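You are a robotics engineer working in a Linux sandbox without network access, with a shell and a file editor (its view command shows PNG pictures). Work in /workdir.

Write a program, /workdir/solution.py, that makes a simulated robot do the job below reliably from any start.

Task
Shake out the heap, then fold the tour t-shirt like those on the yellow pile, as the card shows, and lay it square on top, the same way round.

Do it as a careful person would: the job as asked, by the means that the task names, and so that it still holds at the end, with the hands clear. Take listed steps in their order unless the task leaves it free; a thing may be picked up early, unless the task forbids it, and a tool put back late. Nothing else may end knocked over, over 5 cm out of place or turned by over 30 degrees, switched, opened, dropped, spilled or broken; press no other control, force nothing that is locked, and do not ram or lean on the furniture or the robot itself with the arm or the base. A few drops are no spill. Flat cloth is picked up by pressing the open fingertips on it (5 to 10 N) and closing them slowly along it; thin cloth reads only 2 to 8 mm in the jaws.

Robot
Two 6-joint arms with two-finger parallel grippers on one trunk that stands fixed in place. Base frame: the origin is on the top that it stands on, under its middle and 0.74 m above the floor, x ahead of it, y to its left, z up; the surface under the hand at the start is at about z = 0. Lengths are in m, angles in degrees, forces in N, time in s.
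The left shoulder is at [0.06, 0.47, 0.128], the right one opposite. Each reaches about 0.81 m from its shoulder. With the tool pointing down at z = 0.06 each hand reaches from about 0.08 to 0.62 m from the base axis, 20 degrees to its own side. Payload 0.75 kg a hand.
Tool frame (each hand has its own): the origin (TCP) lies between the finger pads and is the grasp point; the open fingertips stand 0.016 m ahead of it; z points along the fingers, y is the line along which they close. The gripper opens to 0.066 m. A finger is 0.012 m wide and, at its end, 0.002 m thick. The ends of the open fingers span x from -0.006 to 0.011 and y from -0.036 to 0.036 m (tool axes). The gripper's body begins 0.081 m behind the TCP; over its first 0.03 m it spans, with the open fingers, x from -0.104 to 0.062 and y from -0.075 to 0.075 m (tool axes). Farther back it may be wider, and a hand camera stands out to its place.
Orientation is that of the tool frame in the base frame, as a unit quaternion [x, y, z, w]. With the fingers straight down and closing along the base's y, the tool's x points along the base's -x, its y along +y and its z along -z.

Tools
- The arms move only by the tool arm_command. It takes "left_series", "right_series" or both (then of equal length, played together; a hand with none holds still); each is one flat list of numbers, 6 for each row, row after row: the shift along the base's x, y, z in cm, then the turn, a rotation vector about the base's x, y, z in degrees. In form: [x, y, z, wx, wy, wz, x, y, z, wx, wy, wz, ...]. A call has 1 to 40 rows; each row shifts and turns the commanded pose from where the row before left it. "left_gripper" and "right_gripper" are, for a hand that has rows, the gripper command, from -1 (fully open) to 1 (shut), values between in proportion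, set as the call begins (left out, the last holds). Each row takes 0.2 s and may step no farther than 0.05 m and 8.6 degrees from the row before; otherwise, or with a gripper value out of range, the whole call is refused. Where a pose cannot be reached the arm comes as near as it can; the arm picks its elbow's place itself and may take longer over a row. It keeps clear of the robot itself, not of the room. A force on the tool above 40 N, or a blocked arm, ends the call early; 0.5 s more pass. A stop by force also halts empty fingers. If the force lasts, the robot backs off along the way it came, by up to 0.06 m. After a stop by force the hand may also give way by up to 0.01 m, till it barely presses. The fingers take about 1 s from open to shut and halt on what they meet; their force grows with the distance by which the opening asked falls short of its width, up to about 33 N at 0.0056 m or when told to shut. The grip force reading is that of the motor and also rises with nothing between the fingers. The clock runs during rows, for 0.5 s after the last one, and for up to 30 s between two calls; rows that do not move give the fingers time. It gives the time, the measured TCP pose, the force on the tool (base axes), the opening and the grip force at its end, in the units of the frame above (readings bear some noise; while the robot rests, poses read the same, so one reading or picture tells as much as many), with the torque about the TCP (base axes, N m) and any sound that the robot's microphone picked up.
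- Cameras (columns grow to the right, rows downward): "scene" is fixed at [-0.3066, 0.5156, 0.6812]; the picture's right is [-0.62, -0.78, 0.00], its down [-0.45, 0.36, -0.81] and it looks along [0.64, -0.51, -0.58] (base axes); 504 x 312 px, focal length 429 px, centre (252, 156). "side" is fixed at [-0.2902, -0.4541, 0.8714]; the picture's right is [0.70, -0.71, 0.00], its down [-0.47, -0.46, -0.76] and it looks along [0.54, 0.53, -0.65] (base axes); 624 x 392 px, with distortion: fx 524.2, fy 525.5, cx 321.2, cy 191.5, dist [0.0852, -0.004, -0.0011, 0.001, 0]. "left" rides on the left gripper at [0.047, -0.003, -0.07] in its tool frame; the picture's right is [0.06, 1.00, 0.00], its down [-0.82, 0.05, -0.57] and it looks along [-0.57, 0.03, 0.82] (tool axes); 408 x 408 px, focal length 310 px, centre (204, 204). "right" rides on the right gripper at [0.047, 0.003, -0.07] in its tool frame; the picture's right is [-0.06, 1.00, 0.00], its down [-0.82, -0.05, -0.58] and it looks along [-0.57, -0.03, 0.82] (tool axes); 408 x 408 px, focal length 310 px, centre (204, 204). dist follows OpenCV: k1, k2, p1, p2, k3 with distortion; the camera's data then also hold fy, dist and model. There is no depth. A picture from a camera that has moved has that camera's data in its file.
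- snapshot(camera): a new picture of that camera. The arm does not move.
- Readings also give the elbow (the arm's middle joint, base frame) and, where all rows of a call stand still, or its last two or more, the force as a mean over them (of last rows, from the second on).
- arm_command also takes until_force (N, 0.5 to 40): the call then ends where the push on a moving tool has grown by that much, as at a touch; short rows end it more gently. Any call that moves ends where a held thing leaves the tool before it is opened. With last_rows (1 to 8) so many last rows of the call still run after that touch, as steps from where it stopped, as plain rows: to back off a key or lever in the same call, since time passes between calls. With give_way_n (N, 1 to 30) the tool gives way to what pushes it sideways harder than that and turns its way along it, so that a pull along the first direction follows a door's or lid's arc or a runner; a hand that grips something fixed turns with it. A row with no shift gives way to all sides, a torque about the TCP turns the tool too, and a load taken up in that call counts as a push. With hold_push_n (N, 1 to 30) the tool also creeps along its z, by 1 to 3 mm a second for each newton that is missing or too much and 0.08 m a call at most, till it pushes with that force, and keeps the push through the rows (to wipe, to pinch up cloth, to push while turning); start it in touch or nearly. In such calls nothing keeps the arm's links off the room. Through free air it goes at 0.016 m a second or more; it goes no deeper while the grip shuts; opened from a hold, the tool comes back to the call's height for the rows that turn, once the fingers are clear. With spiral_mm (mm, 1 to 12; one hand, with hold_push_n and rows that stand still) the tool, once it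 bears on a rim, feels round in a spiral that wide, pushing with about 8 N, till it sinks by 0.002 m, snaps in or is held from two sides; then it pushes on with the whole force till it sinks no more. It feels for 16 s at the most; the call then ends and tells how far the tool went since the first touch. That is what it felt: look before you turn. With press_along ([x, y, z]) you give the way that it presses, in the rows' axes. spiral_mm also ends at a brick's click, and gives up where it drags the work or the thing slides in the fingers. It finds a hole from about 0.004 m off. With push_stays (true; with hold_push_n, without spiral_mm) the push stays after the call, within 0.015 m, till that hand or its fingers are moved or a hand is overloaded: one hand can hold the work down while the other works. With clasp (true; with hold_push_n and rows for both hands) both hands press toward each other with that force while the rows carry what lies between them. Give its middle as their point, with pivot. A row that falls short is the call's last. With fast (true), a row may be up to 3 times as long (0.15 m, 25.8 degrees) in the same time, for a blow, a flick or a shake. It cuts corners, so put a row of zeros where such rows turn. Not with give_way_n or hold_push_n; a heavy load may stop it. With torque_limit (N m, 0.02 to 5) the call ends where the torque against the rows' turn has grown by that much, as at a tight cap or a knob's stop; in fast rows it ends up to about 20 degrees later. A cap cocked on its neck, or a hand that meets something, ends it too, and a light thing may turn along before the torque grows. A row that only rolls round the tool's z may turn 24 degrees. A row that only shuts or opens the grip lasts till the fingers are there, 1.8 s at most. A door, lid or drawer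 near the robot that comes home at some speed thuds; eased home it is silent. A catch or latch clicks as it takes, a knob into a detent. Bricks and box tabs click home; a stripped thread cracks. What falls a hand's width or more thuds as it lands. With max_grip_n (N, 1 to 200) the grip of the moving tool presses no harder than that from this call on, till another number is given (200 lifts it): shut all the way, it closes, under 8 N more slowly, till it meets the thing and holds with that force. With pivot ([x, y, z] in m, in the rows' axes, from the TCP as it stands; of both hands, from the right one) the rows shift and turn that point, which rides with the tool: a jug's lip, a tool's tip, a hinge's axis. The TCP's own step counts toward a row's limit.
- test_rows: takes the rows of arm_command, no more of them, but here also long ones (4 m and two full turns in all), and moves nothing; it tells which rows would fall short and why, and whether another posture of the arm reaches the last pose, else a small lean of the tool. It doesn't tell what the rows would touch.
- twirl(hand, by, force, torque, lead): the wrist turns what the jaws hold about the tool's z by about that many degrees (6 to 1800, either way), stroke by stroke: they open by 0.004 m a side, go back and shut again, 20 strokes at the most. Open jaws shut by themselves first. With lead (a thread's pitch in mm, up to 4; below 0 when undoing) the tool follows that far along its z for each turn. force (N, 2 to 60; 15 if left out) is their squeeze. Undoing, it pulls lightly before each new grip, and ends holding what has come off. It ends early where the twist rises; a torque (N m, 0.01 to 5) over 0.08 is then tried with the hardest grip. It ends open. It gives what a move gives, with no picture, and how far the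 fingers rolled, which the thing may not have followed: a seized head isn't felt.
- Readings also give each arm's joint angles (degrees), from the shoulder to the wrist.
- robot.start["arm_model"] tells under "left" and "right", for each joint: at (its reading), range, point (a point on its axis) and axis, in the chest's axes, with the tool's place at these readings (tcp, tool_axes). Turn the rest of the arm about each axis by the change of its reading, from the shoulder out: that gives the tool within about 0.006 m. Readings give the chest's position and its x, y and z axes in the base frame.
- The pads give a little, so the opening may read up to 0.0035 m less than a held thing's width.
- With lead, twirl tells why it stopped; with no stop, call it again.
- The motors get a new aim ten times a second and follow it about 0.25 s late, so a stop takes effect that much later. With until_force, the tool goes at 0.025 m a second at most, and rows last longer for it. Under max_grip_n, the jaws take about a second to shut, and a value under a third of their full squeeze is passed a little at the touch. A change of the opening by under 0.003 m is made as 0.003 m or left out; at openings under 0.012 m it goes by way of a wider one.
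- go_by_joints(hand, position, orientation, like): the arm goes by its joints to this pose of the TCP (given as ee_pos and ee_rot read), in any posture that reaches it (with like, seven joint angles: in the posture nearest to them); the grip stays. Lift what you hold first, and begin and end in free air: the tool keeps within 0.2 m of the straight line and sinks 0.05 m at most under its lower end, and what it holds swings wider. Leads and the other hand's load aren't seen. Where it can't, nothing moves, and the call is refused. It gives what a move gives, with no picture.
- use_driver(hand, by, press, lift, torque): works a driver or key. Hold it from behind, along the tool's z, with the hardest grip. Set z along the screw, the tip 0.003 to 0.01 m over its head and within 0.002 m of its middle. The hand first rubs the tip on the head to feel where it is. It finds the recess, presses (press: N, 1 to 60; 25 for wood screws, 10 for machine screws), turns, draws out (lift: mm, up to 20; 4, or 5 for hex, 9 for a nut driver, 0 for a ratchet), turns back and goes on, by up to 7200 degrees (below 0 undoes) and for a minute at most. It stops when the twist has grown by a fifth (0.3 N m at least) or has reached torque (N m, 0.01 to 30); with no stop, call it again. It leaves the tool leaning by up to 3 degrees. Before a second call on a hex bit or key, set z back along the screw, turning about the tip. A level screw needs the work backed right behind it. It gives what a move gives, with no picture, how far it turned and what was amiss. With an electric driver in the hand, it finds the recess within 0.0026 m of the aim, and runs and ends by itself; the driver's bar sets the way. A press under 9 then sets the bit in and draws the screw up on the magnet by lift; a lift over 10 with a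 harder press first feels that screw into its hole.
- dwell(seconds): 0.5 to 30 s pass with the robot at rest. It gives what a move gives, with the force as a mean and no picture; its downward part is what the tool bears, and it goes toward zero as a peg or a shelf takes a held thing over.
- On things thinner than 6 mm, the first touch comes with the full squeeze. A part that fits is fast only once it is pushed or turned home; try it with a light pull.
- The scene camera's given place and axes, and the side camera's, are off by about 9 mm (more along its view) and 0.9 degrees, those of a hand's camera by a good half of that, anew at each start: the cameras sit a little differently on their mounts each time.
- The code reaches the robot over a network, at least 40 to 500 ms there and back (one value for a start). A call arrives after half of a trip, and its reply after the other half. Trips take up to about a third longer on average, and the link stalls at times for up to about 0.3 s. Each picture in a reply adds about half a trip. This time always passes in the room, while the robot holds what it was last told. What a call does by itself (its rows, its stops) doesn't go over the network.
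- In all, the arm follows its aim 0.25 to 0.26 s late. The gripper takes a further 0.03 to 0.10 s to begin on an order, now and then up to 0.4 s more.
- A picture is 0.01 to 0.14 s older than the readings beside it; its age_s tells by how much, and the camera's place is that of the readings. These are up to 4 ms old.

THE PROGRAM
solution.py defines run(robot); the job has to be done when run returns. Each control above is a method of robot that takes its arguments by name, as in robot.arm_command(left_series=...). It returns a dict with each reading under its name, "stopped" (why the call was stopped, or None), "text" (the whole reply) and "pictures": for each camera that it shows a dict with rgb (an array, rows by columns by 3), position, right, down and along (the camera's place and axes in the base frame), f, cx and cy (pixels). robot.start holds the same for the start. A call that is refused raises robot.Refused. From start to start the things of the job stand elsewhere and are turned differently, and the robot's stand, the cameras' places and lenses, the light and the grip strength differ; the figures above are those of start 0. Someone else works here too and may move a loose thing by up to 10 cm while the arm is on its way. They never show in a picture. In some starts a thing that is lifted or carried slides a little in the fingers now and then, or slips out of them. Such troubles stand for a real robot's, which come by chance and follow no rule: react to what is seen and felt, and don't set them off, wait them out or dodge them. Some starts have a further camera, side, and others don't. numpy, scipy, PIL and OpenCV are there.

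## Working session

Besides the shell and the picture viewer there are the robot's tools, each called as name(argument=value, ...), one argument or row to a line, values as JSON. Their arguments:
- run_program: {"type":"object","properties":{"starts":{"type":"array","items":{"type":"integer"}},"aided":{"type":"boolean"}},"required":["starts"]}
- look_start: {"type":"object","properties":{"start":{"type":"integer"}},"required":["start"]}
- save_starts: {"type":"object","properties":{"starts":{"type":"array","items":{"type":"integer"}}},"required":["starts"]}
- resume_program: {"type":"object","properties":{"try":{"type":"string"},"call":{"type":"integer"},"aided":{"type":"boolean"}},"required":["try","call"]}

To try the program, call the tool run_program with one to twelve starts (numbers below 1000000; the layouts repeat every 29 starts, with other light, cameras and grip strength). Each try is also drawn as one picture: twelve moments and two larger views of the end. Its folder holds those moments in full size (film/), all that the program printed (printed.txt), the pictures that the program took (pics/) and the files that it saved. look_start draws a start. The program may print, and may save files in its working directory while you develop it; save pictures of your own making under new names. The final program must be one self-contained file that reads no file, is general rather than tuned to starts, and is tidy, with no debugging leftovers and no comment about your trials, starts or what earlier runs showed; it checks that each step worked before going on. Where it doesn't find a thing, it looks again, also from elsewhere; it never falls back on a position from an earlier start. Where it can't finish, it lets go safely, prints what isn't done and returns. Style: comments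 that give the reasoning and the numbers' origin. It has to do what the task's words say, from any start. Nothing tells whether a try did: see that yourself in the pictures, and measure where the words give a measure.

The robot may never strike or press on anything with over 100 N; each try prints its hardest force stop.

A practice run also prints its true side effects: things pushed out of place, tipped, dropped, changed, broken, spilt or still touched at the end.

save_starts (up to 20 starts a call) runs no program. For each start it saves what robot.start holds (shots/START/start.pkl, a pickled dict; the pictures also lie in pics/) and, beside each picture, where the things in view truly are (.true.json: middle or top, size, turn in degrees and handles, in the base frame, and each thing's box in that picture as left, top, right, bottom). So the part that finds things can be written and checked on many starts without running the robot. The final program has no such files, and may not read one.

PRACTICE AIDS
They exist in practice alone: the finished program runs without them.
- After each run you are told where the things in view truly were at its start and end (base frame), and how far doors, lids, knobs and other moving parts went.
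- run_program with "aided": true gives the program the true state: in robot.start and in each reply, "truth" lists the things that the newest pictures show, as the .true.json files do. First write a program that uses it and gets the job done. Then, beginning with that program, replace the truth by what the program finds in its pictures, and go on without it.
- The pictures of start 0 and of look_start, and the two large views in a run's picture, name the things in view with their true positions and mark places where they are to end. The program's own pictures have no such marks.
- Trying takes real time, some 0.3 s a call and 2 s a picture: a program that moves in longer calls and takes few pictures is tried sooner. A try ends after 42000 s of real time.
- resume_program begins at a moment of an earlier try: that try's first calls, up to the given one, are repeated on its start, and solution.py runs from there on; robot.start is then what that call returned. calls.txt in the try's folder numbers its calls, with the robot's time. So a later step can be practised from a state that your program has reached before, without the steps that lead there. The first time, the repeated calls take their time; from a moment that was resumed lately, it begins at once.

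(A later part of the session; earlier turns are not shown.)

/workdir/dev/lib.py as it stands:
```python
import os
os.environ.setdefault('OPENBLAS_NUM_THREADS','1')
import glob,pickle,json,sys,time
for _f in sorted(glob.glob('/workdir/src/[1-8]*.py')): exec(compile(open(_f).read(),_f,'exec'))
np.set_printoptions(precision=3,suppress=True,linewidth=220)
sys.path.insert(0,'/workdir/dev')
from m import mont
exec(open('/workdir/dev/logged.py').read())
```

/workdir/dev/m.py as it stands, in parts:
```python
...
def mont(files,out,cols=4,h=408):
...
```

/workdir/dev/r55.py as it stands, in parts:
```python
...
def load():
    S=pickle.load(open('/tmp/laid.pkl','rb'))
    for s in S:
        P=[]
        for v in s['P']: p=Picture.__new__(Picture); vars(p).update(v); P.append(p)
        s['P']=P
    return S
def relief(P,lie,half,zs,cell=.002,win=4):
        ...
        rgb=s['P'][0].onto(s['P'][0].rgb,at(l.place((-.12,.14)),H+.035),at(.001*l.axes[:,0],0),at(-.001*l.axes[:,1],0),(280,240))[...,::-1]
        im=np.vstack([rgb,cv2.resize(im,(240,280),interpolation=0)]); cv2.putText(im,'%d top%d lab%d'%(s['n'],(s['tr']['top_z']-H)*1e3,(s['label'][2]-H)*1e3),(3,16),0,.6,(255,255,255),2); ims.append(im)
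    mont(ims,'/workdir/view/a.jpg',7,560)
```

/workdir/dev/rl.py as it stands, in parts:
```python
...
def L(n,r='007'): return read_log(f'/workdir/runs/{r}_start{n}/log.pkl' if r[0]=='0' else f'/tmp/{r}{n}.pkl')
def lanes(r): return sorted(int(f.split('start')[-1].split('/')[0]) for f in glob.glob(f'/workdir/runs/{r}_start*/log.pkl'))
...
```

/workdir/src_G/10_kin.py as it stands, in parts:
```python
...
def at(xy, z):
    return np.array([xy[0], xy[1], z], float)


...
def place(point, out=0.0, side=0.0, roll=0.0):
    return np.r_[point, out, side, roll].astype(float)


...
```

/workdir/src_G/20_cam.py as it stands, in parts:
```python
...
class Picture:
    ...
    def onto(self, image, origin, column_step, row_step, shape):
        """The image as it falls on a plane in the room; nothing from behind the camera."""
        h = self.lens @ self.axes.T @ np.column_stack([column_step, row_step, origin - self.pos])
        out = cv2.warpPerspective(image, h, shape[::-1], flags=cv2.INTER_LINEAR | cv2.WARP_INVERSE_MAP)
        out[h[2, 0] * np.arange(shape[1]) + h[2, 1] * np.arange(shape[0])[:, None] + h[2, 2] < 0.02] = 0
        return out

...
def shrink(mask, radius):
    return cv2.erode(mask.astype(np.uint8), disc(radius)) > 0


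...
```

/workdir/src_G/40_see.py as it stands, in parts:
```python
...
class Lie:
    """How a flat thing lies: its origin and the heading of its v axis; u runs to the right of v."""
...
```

```bash
cd /workdir/dev; cat ed.py; cat r46.py r51.py r53.py; cat tryB.py | head -60
```

```text
def sub(f,*pairs):
    p='/workdir/src/'+f; s=open(p).read()
    for a,b in pairs:
        assert s.count(a)==1,(f,a,s.count(a)); s=s.replace(a,b)
    open(p,'w').write(s)
def between(f,a,b,new):
    p='/workdir/src/'+f; s=open(p).read(); i=s.index(a); j=s.index(b,i) if b else len(s); open(p,'w').write(s[:i]+new+s[j:])
from r45 import *
rows=[]
for r in('022','024'):
  for n in lanes(r):
    for s in stackings(r,n):
        l=Lie(s['pl']['origin'],s['pl']['way']); o=[]; H=s['pl']['size'][2]; d={}
        for h in HANDS:
            R=s['relR']; p,A=s['C'].true_tool(h,np.array(R[h+'_ee_pos']),Rotation.from_quat(R[h+'_ee_rot']).as_matrix()); tip=p+TIP*A[:,2]; z=np.r_[A[:2,2]@l.axes,A[2,2]]; y=np.r_[A[:2,1]@l.axes,A[2,1]]; y*=np.sign(y[1])
            pc=s['rel']['pose'][h]; tc=pc[:3]+TIP*axes_of(h,pc)[:,2]
            o.append('%s tip%s cmd%s back%.0f side%.0f y%s'%(h[0],(np.r_[l.local(tip[:2]),tip[2]-H]*1e3).round().astype(int).tolist(),(np.r_[l.local(tc[:2]),tc[2]-H]*1e3).round().astype(int).tolist(),np.degrees(np.arctan2(-z[1],-z[2])),np.degrees(np.arcsin(z[0])),y.round(2).tolist()))
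        t=s['tr']; hang=np.mean([Lie(*s['lie']['lie']).local(sp['inner'])[1] for sp in s['spots'].values()])
        print(n,'way%.0f'%wrap(l.way),'pile',l.origin.round(2),'size%.0f hang%.0f op%.0f'%(s['lie']['size']*1e3,hang*1e3,s['spots']['left']['opening']*1e3),'neck',(np.r_[l.local(t['neck'][:2]),t['neck'][2]-.041]*1e3).round().astype(int).tolist(),'top%.0f'%(t['top_z']*1e3-41),'print',(l.local(s['label'][:2])*1e3-l.local(s['pl']['label'][:2])*1e3).round() if s['label'] is not None else None); print('     ',*o)
from r45 import *
first=1
for r in('022','024'):
  for n in lanes(r):
    for s in stackings(r,n):
        t=s['tr']; T=s['pl']['truth']; p=[v for k,v in T.items() if k.startswith('folded')][0]
        K=pt=None
        l=Lie(s['pl']['origin'],s['pl']['way']); pt=Lie(np.array(p['centre'][:2]),p['yaw']+90)
        o=[]
        for h in HANDS:
            R=s['hangR']; q,A=s['C'].true_tool(h,np.array(R[h+'_ee_pos']),Rotation.from_quat(R[h+'_ee_rot']).as_matrix()); tip=q+TIP*A[:,2]; z=np.r_[A[:2,2]@l.axes,A[2,2]]
            pin=s['pinch']['pose'][h]; B=axes_of(h,pin); bl=Lie(*s['lie']['lie']); sk=wrap(2*(heading(B[:,1])-bl.way))/2; sl=sk-np.degrees(np.arcsin(B[:2,2]@toward(bl.way+90)))
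            o.append('%s %s side%.0f slant%.0f'%(h[0],(np.r_[l.local(tip[:2]),tip[2]]*1e3).round().astype(int).tolist(),np.degrees(np.arcsin(z[0])),sl))
        print(n,'way %.0f'%wrap(l.way),'pile err',(pt.local(l.origin)*1e3).round(),'%.1f'%wrap(l.way-pt.way),'| shirt',(pt.local(t['centre'][:2])*1e3).round(),sorted((pt.local(np.array(t['corners'])[:,:2])*1e3).round().astype(int).tolist(),key=lambda c:(c[1]>0,c[0])),'|',*o)
from rl import *
rows=[]
for r in('022','024'):
  for n in lanes(r):
    f=open(f'/workdir/runs/{r}_start{n}/log.pkl','rb'); cm=[]; C=None
    while True:
        try: k,t,w,a,rep=pickle.load(f)
        except Exception: break
        if k=='arm_command': cm.append(rep)
        if k=='note' and a[0]=='cal': C=Calibration(rep['errors']); C.errors=rep['errors']
        if k=='note' and a[0]=='spots': sp=rep['spots']; cm=[]
        if k=='note' and a[0]=='pinch' and len(cm)==2:
            for h in sp:
                if sp[h]['height'] or sp[h]['thickness']: continue
                R=cm[0]; p,A=C.true_tool(h,np.array(R[h+'_ee_pos']),Rotation.from_quat(R[h+'_ee_rot']).as_matrix()); tips=p+fingertips(A,sp[h]['opening']); mid=tips.mean(0)
                d=(tips[:,:2]-mid[:2])@toward(sp[h]['outward']); inner=tips[d<0,2].min(); outer=tips[d>0,2].min()
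                rows.append((r,n,t,h,length(mid[:2]-SHOULDER[h][:2]),inner*1e3,outer*1e3,R[h+'_force'][2],cm[1][h+'_force'][2],rep['w'][h]*1e3,rep['pose'][h][3:],mid[:2]))
for h in HANDS:
    for lo,hi in((0,.2),(.2,.3),(.3,.45),(.45,.55),(.55,1)):
        a=np.array([x[5:10] for x in rows if x[3]==h and lo<x[4]<hi])
        if len(a): print(h,lo,len(a),'inner outer fz fz2 w',a.mean(0).round(1),a.std(0).round(1),'empty',(a[:,4]<.7).sum())
for x in rows:
    if x[9]<1.4 or (x[1]==103 and x[3]=='left' and x[4]<.25): print(x[0],x[1],'%.0f'%x[2],x[3],np.round(x[4:10],2),x[10].round(),x[11].round(3))
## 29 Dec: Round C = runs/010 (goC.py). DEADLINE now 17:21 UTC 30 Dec
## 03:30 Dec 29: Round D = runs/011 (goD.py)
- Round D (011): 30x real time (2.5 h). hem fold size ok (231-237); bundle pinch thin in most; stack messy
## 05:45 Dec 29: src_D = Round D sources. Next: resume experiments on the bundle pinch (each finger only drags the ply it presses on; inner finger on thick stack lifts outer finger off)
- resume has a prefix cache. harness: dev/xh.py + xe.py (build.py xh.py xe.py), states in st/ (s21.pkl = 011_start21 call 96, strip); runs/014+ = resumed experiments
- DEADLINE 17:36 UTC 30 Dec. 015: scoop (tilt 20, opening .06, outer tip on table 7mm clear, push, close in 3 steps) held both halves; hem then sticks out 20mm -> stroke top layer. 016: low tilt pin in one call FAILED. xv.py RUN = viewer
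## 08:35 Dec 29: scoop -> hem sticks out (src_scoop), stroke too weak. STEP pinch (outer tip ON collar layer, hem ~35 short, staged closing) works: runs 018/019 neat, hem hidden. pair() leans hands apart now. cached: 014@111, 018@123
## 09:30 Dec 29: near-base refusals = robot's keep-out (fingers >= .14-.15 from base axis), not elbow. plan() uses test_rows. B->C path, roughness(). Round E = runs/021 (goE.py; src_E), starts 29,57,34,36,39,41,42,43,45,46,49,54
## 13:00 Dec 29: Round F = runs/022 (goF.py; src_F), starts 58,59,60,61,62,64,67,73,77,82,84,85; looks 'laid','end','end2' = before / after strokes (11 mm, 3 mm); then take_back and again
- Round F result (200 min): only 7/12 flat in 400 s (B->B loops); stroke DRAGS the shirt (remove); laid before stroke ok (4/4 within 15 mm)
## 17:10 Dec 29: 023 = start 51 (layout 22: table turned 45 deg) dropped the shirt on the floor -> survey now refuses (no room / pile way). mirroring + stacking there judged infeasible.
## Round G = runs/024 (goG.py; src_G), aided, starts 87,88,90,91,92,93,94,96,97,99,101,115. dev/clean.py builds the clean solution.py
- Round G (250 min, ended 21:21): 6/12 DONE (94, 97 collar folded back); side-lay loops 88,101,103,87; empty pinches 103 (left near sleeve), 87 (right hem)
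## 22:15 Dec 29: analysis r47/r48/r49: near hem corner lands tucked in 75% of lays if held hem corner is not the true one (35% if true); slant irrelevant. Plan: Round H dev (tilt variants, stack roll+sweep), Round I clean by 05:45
# tryB.py gofile "[starts]" : the dev runner on the stand-in
from ex import *
import lib
def one(n):
    exec(open(sys.argv[1]).read(),vars(lib)); F=Fake(n%29,n//29); params(F,np.random.default_rng(n)); R=Logged(F,'/tmp/f%d.pkl'%n); vars(lib).update(lib.LANES.get(n,{})); lib.BOTH_HALVES=0; lib.JOB_SECONDS=200; lib.WIDTH_SLACK=.06; lib.SIZE_SLACK=.06
    try: lib.job(R)
    except Exception: R.note('error',text=traceback.format_exc())
    print(n,F.warn,flush=True)
with mp.Pool(2,maxtasksperchild=1) as p: p.map(one,eval(sys.argv[2]),1)
```

```bash
cd /workdir/dev; python3 r46.py | cut -c1-230; python3 - <<'E'
from rl import *
for r in ('022','024'):
  for n in lanes(r):
    for k,t,w,a,rep in L(n,r):
        if k=='note' and a[0]=='say' and str(a[1]).startswith(('off','top')): print(n,a[1],end=' ' if a[1].startswith('off') else '\n')
E
```

```text
58 way14 pile [ 0.06 -0.23] size244 hang180 op57 neck [5, 93, 20] top42 print [18. -6.]
      l tip[-61, 70, 33] cmd[-60, 68, 35] back47 side24 y[0.19, 0.72, -0.66] r tip[60, 61, 26] cmd[59, 68, 24] back48 side-27 y[-0.15, 0.72, -0.68]
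73 way14 pile [ 0.12 -0.2 ] size255 hang168 op66 neck [25, 93, 15] top52 print [18. 10.]
      l tip[-60, 55, 35] cmd[-59, 55, 37] back48 side24 y[0.16, 0.71, -0.68] r tip[60, 52, 25] cmd[59, 55, 20] back48 side-26 y[-0.17, 0.71, -0.68]
82 way14 pile [ 0.16 -0.21] size253 hang171 op66 neck [8, 99, 5] top40 print [ 8. -4.]
      l tip[-63, 56, 31] cmd[-59, 58, 39] back48 side24 y[0.17, 0.72, -0.67] r tip[58, 52, 28] cmd[59, 59, 24] back48 side-26 y[-0.17, 0.71, -0.68]
84 way7 pile [ 0.17 -0.24] size250 hang175 op66 neck [8, 94, 2] top37 print [5. 6.]
      l tip[-63, 51, 34] cmd[-59, 62, 40] back50 side36 y[0.25, 0.75, -0.62] r tip[58, 56, 26] cmd[59, 62, 20] back47 side-21 y[-0.13, 0.71, -0.69]
93 way5 pile [ 0.17 -0.2 ] size250 hang173 op66 neck [7, 92, 2] top47 print [7. 2.]
      l tip[-64, 61, 30] cmd[-59, 66, 39] back47 side27 y[0.19, 0.74, -0.65] r tip[59, 58, 25] cmd[59, 66, 24] back48 side-21 y[-0.15, 0.71, -0.69]
94 way-9 pile [ 0.12 -0.23] size259 hang171 op66 neck [9, 43, 30] top72 print [18. 15.]
      l tip[-62, 60, 29] cmd[-59, 65, 40] back43 side45 y[0.22, 0.85, -0.48] r tip[61, 65, 26] cmd[59, 65, 25] back47 side-21 y[-0.1, 0.71, -0.7]
97 way-18 pile [ 0.18 -0.2 ] size255 hang169 op66 neck [22, 108, 2] top44 print [30. 22.]
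      l tip[-59, 56, 30] cmd[-60, 63, 36] back27 side52 y[0.14, 0.95, -0.29] r tip[63, 57, 28] cmd[59, 63, 24] back47 side-20 y[-0.13, 0.72, -0.69]
97 way-18 pile [ 0.18 -0.2 ] size257 hang170 op66 neck [10, 54, 32] top74 print [19. 14.]
      l tip[-58, 57, 27] cmd[-60, 63, 35] back27 side52 y[0.14, 0.95, -0.3] r tip[61, 59, 28] cmd[59, 63, 23] back47 side-20 y[-0.14, 0.71, -0.68]
99 way26 pile [ 0.19 -0.25] size253 hang170 op66 neck [10, 99, 4] top44 print [5. 9.]
      l tip[-59, 61, 37] cmd[-59, 62, 42] back47 side24 y[0.18, 0.72, -0.67] r tip[58, 56, 25] cmd[59, 62, 21] back49 side-25 y[-0.17, 0.7, -0.69]
100 way-12 pile [ 0.18 -0.2 ] size249 hang174 op66 neck [18, 84, 15] top56 print [12.  5.]
      l tip[-60, 58, 33] cmd[-59, 68, 40] back36 side48 y[0.19, 0.9, -0.39] r tip[58, 63, 25] cmd[58, 68, 17] back48 side-20 y[-0.15, 0.7, -0.7]
103 way2 pile [ 0.1  -0.21] size252 hang173 op66 neck [5, 109, 22] top50 print [-2. 28.]
      l tip[-62, 64, 29] cmd[-60, 66, 29] back47 side24 y[0.15, 0.72, -0.68] r tip[59, 66, 26] cmd[59, 66, 24] back48 side-24 y[-0.14, 0.71, -0.69]
110 way5 pile [ 0.11 -0.19] size253 hang171 op66 neck [-8, 100, 5] top44 print [ 6. 17.]
      l tip[-64, 56, 30] cmd[-59, 64, 38] back47 side24 y[0.17, 0.72, -0.67] r tip[62, 58, 25] cmd[59, 64, 24] back48 side-26 y[-0.18, 0.72, -0.67]
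112 way22 pile [ 0.18 -0.25] size250 hang174 op66 neck [12, 107, 6] top42 print [8. 5.]
      l tip[-57, 64, 35] cmd[-59, 65, 45] back47 side24 y[0.18, 0.72, -0.67] r tip[57, 59, 25] cmd[59, 65, 23] back49 side-25 y[-0.18, 0.71, -0.68]
115 way-2 pile [ 0.15 -0.17] size247 hang172 op64 neck [3, 95, 4] top61 print [19.  8.]
      l tip[-53, 64, 27] cmd[-49, 68, 33] back46 side29 y[0.19, 0.76, -0.63] r tip[71, 63, 27] cmd[70, 68, 23] back47 side-20 y[-0.13, 0.71, -0.69]
58 off[11, 0] th39 out[-1, 6, 5, -3] 58 top43
58 off[26, 104] th33 out[0, -11, 33, 75] 58 top40
58 off[31, 108] th31 out[3, -11, 33, 78] 58 top36
73 off[11, 14] th40 out[0, 3, 7, -4] 73 top57
73 off[9, 129] th31 out[1, -12, 14, 79] 73 top46
73 off[12, 133] th31 out[3, -13, 10, 82] 73 top36
82 off[0, 0] th37 out[-1, 6, 5, -4] 82 top47
82 off[-1, 111] th31 out[0, -10, 9, 77] 82 top42
82 off[4, 117] th30 out[5, -11, 9, 81] 82 top37
84 off[-3, 11] th34 out[1, 15, -2, -4] 84 top44
84 off[2, 23] th31 out[5, 12, 6, 1] 84 top43
84 off[5, 35] th32 out[5, 7, 10, 11] 84 top42
93 off[0, 8] th38 out[3, 2, 15, -5] 93 top50
94 off[10, 21] th30 out[1, -7, 17, -2] 94 top76
97 off[23, 29] th30 out[0, 1, 26, 9] 97 top45
97 off[12, 21] th46 out[-5, 1, 16, 2] 97 top75
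99 off[-3, 14] th34 out[6, 2, -4, 0] 99 top48
100 off[5, 11] th37 out[-2, -1, 11, -1] 100 top58
103 off[-9, 35] th31 out[14, 2, 2, 7] 103 top53
110 off[-1, 24] th34 out[0, -1, 8, -3] 110 top44
112 off[0, 10] th40 out[4, -1, -7, -2] 112 top44
115 off[1, 9] th56 out[-3, 11, -9, -11] 115 top68
```

```bash
cd /workdir/dev; cat > r56.py <<'E'
from r55 import *
ims=[]
for s in load():
    l=Lie(s['pl']['origin'],s['pl']['way']); H=s['pl']['size'][2]; lab=s['label'][2]
    z,c=relief(s['P'],l,(.12,.14),H+np.arange(-.01,.09,.002),win=3)
    v,u=np.mgrid[.14:-.14:-.002,-.12:.12:.002]; v=v[:z.shape[0]];u=u[:z.shape[0]]
    inside=(abs(u)<.095)&(abs(v)<.105); ok=(c>.3)&inside
    med=np.median(z[ok]); 
    print(s['n'],'top%.0f lab%.0f med%.0f conf%.2f'%((s['tr']['top_z']-H)*1e3,(lab-H)*1e3,(med-H)*1e3,ok.sum()/inside.sum()),'collar half cm2 over med+',[(t,round(float(shrink(ok&(v>.02)&(z>med+t/1e3),1).sum()*.04),1)) for t in(10,14,18,22)],'over pile+',[(t,round(float(shrink(ok&(z>H+t/1e3),1).sum()*.04),1)) for t in(45,50,55)], 'unconf',round(float(shrink(inside&~ok&(v>.02)&(v<.09),2).sum()*.04),1))
    im=cv2.applyColorMap(((z-H+.01)*2550).clip(0,255).astype(np.uint8),cv2.COLORMAP_TURBO); im[c<.3]=0
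    rgb=[p.onto(p.rgb,at(l.place((-.12,.14)),H+.035),at(.001*l.axes[:,0],0),at(-.001*l.axes[:,1],0),(280,240))[...,::-1] for p in s['P'][:2]]
    if s['n'] in(94,97,100,103,115,93):
        im=np.vstack(rgb+[cv2.resize(im,(240,280),interpolation=0)]); cv2.putText(im,'%d top%d'%(s['n'],(s['tr']['top_z']-H)*1e3),(3,16),0,.6,(255,255,255),2); ims.append(im)
mont(ims,'/workdir/view/a.jpg',7,840)
E
python3 r56.py
```

```text
58 top44 lab40 med34 conf0.95 collar half cm2 over med+ [(10, 3.1), (14, 1.3), (18, 1.2), (22, 0.9)] over pile+ [(45, 22.4), (50, 1.9), (55, 1.4)] unconf 0.0
73 top57 lab40 med40 conf0.98 collar half cm2 over med+ [(10, 2.1), (14, 0.4), (18, 0.2), (22, 0.2)] over pile+ [(45, 33.3), (50, 3.3), (55, 1.0)] unconf 0.2
82 top48 lab37 med34 conf0.99 collar half cm2 over med+ [(10, 0.1), (14, 0.1), (18, 0.1), (22, 0.1)] over pile+ [(45, 2.1), (50, 0.6), (55, 0.4)] unconf 0.0
84 top45 lab34 med34 conf0.95 collar half cm2 over med+ [(10, 5.3), (14, 4.4), (18, 4.1), (22, 2.3)] over pile+ [(45, 19.5), (50, 16.6), (55, 15.1)] unconf 0.0
93 top51 lab38 med40 conf0.97 collar half cm2 over med+ [(10, 2.4), (14, 2.4), (18, 2.4), (22, 2.4)] over pile+ [(45, 46.4), (50, 3.5), (55, 3.3)] unconf 0.0
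94 top76 lab31 med36 conf0.93 collar half cm2 over med+ [(10, 28.7), (14, 25.8), (18, 13.0), (22, 10.0)] over pile+ [(45, 44.5), (50, 29.0), (55, 16.2)] unconf 0.6
97 top45 lab30 med32 conf0.98 collar half cm2 over med+ [(10, 1.4), (14, 0.8), (18, 0.8), (22, 0.8)] over pile+ [(45, 16.4), (50, 1.5), (55, 1.4)] unconf 0.2
97 top75 lab46 med40 conf0.92 collar half cm2 over med+ [(10, 12.2), (14, 9.6), (18, 8.4), (22, 7.3)] over pile+ [(45, 77.3), (50, 22.9), (55, 10.2)] unconf 2.3
99 top49 lab35 med32 conf0.96 collar half cm2 over med+ [(10, 0.8), (14, 0.0), (18, 0.0), (22, 0.0)] over pile+ [(45, 21.0), (50, 0.9), (55, 0.7)] unconf 0.0
100 top58 lab38 med38 conf0.95 collar half cm2 over med+ [(10, 20.7), (14, 14.4), (18, 3.6), (22, 1.2)] over pile+ [(45, 48.3), (50, 22.3), (55, 8.6)] unconf 1.0
103 top54 lab32 med32 conf0.98 collar half cm2 over med+ [(10, 9.9), (14, 3.4), (18, 1.1), (22, 0.5)] over pile+ [(45, 7.0), (50, 1.1), (55, 0.5)] unconf 0.3
110 top45 lab35 med34 conf0.98 collar half cm2 over med+ [(10, 2.1), (14, 1.2), (18, 0.8), (22, 0.8)] over pile+ [(45, 11.8), (50, 1.3), (55, 1.3)] unconf 0.0
112 top45 lab40 med34 conf0.97 collar half cm2 over med+ [(10, 1.2), (14, 0.6), (18, 0.6), (22, 0.6)] over pile+ [(45, 4.0), (50, 1.2), (55, 1.0)] unconf 0.0
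115 top68 lab56 med44 conf0.93 collar half cm2 over med+ [(10, 2.6), (14, 2.4), (18, 2.4), (22, 2.1)] over pile+ [(45, 150.2), (50, 108.8), (55, 81.1)] unconf 0.4
```

View /workdir/view/a.jpg

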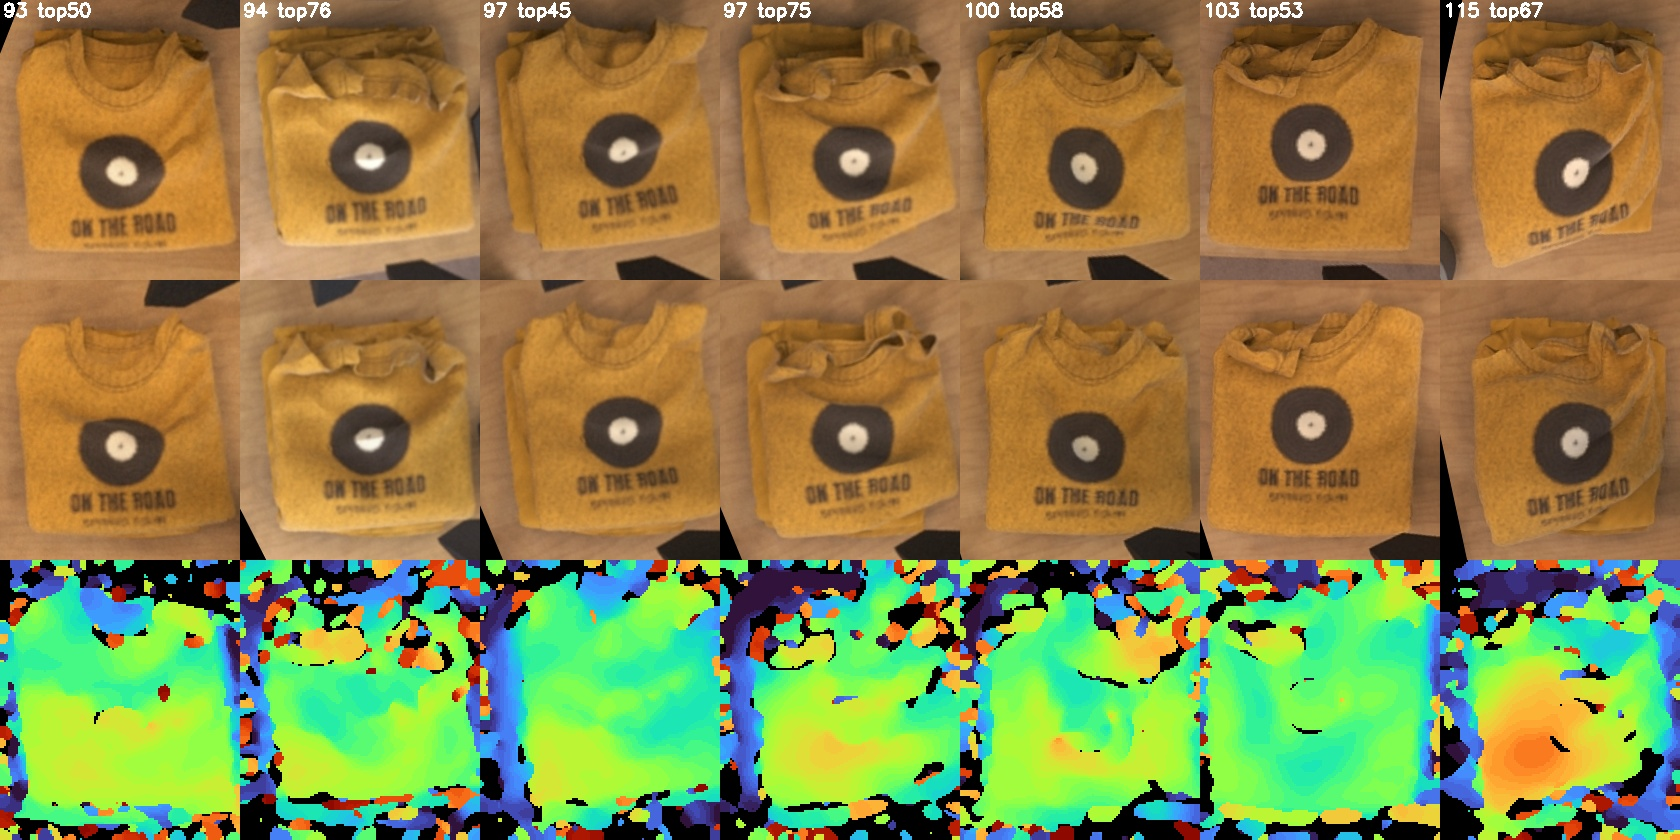

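```bash
cd /workdir/dev; python3 - <<'E'
from rl import *
for r in ('022','024'):
  for n in lanes(r):
    for k,t,w,a,rep in L(n,r):
        if k=='note' and a[0]=='pile': pw=rep['size']
        if k=='note' and a[0]=='lie': print(n,'%.0f'%t,'pile',(np.array(pw)*1e3).round(),'len%.0f'%(rep['size']*1e3),(rep['widths']*1e3).round().astype(int).tolist())
E
grep -n "def onto" -A14 /workdir/src/20_cam.py; grep -n "^def " /workdir/src/20_cam.py
```

```text
58 197 pile [207. 232.  39.] len473 [171, 176, 175, 179, 183, 187, 191, 196, 195]
58 225 pile [207. 232.  39.] len244 [186, 187, 190, 195, 195, 196, 198, 197, 196]
60 359 pile [207. 231.  38.] len473 [174, 180, 186, 188, 192, 192, 196, 198, 204]
62 362 pile [208. 234.  36.] len472 [181, 181, 190, 189, 192, 192, 197, 200, 210]
62 389 pile [208. 234.  36.] len258 [194, 195, 195, 199, 201, 203, 204, 206, 205]
73 209 pile [209. 234.  36.] len476 [168, 171, 171, 169, 177, 183, 186, 191, 200]
73 237 pile [209. 234.  36.] len255 [182, 184, 186, 190, 193, 195, 198, 199, 198]
82 244 pile [210. 234.  33.] len477 [174, 176, 176, 178, 186, 188, 192, 199, 201]
82 265 pile [210. 234.  33.] len253 [195, 192, 194, 195, 204, 204, 205, 205, 202]
84 247 pile [209. 233.  33.] len472 [173, 183, 182, 184, 188, 189, 193, 199, 204]
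84 267 pile [209. 233.  33.] len250 [200, 200, 198, 202, 202, 204, 208, 202, 202]
85 363 pile [203. 229.  45.] len473 [176, 178, 176, 178, 182, 186, 190, 194, 200]
93 191 pile [207. 231.  37.] len470 [168, 174, 174, 178, 188, 195, 202, 209, 217]
93 210 pile [207. 231.  37.] len250 [198, 202, 202, 204, 208, 212, 214, 214, 218]
94 422 pile [206. 229.  37.] len471 [178, 183, 188, 192, 197, 200, 207, 215, 218]
94 447 pile [206. 229.  37.] len259 [200, 201, 202, 206, 210, 213, 214, 216, 214]
97 181 pile [207. 230.  40.] len478 [172, 178, 184, 186, 188, 190, 196, 202, 208]
97 203 pile [207. 230.  40.] len255 [198, 200, 200, 202, 208, 210, 212, 210, 206]
97 404 pile [207. 230.  40.] len476 [187, 193, 191, 192, 194, 197, 199, 207, 213]
97 432 pile [207. 230.  40.] len257 [208, 203, 204, 207, 208, 207, 210, 211, 212]
99 226 pile [208. 234.  36.] len476 [193, 191, 194, 199, 203, 204, 206, 214, 216]
99 245 pile [208. 234.  36.] len253 [208, 207, 205, 207, 209, 211, 212, 214, 215]
100 433 pile [207. 230.  39.] len472 [198, 198, 197, 200, 201, 203, 207, 212, 218]
100 455 pile [207. 230.  39.] len249 [210, 210, 210, 211, 211, 213, 215, 216, 216]
103 442 pile [207. 230.  37.] len469 [186, 198, 201, 203, 210, 213, 213, 221, 228]
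103 466 pile [207. 230.  37.] len252 [213, 216, 213, 214, 218, 220, 223, 226, 225]
110 214 pile [206. 230.  40.] len474 [158, 168, 172, 176, 184, 188, 192, 200, 204]
110 233 pile [206. 230.  40.] len253 [194, 196, 196, 198, 198, 200, 204, 204, 206]
110 581 pile [206. 230.  40.] len479 [189, 191, 189, 191, 194, 197, 197, 203, 207]
112 414 pile [208. 234.  38.] len474 [171, 175, 177, 181, 185, 187, 191, 197, 207]
112 434 pile [208. 234.  38.] len250 [190, 189, 195, 195, 199, 202, 205, 207, 211]
115 260 pile [208. 232.  34.] len467 [146, 152, 159, 165, 173, 186, 192, 201, 207]
115 288 pile [208. 232.  34.] len253 [123, 190, 195, 199, 201, 202, 205, 205, 203]
115 312 pile [208. 232.  34.] len247 [121, 177, 197, 198, 201, 204, 200, 197, 187]
49:    def onto(self, image, origin, column_step, row_step, shape):
50-        """The image as it falls on a plane in the room; nothing from behind the camera."""
51-        h = self.lens @ self.axes.T @ np.column_stack([column_step, row_step, origin - self.pos])
52-        out = cv2.warpPerspective(image, h, shape[::-1], flags=cv2.INTER_LINEAR | cv2.WARP_INVERSE_MAP)
53-        out[h[2, 0] * np.arange(shape[1]) + h[2, 1] * np.arange(shape[0])[:, None] + h[2, 2] < 0.02] = 0
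54-        return out
55-
56-    def on_map(self, image, z=0.0):
57-        return self.onto(image, at(MAP_CORNER, z), (0, -CELL, 0), (-CELL, 0, 0), MAP_SHAPE)
58-
59-
60-def blur(image, sigma):
61-    return cv2.GaussianBlur(np.asarray(image, np.float32), (0, 0), sigma)
62-
63-
13:def map_xy(cells):
18:def map_cell(xy):
60:def blur(image, sigma):
64:def disc(radius):
68:def grow(mask, radius):
72:def shrink(mask, radius):
76:def grain(picture):
91:def grain_matches(first, second, search, most=40, half=24):
108:def table_point_slopes(picture, pixels):
118:def fingertip_pixels(pictures):
```

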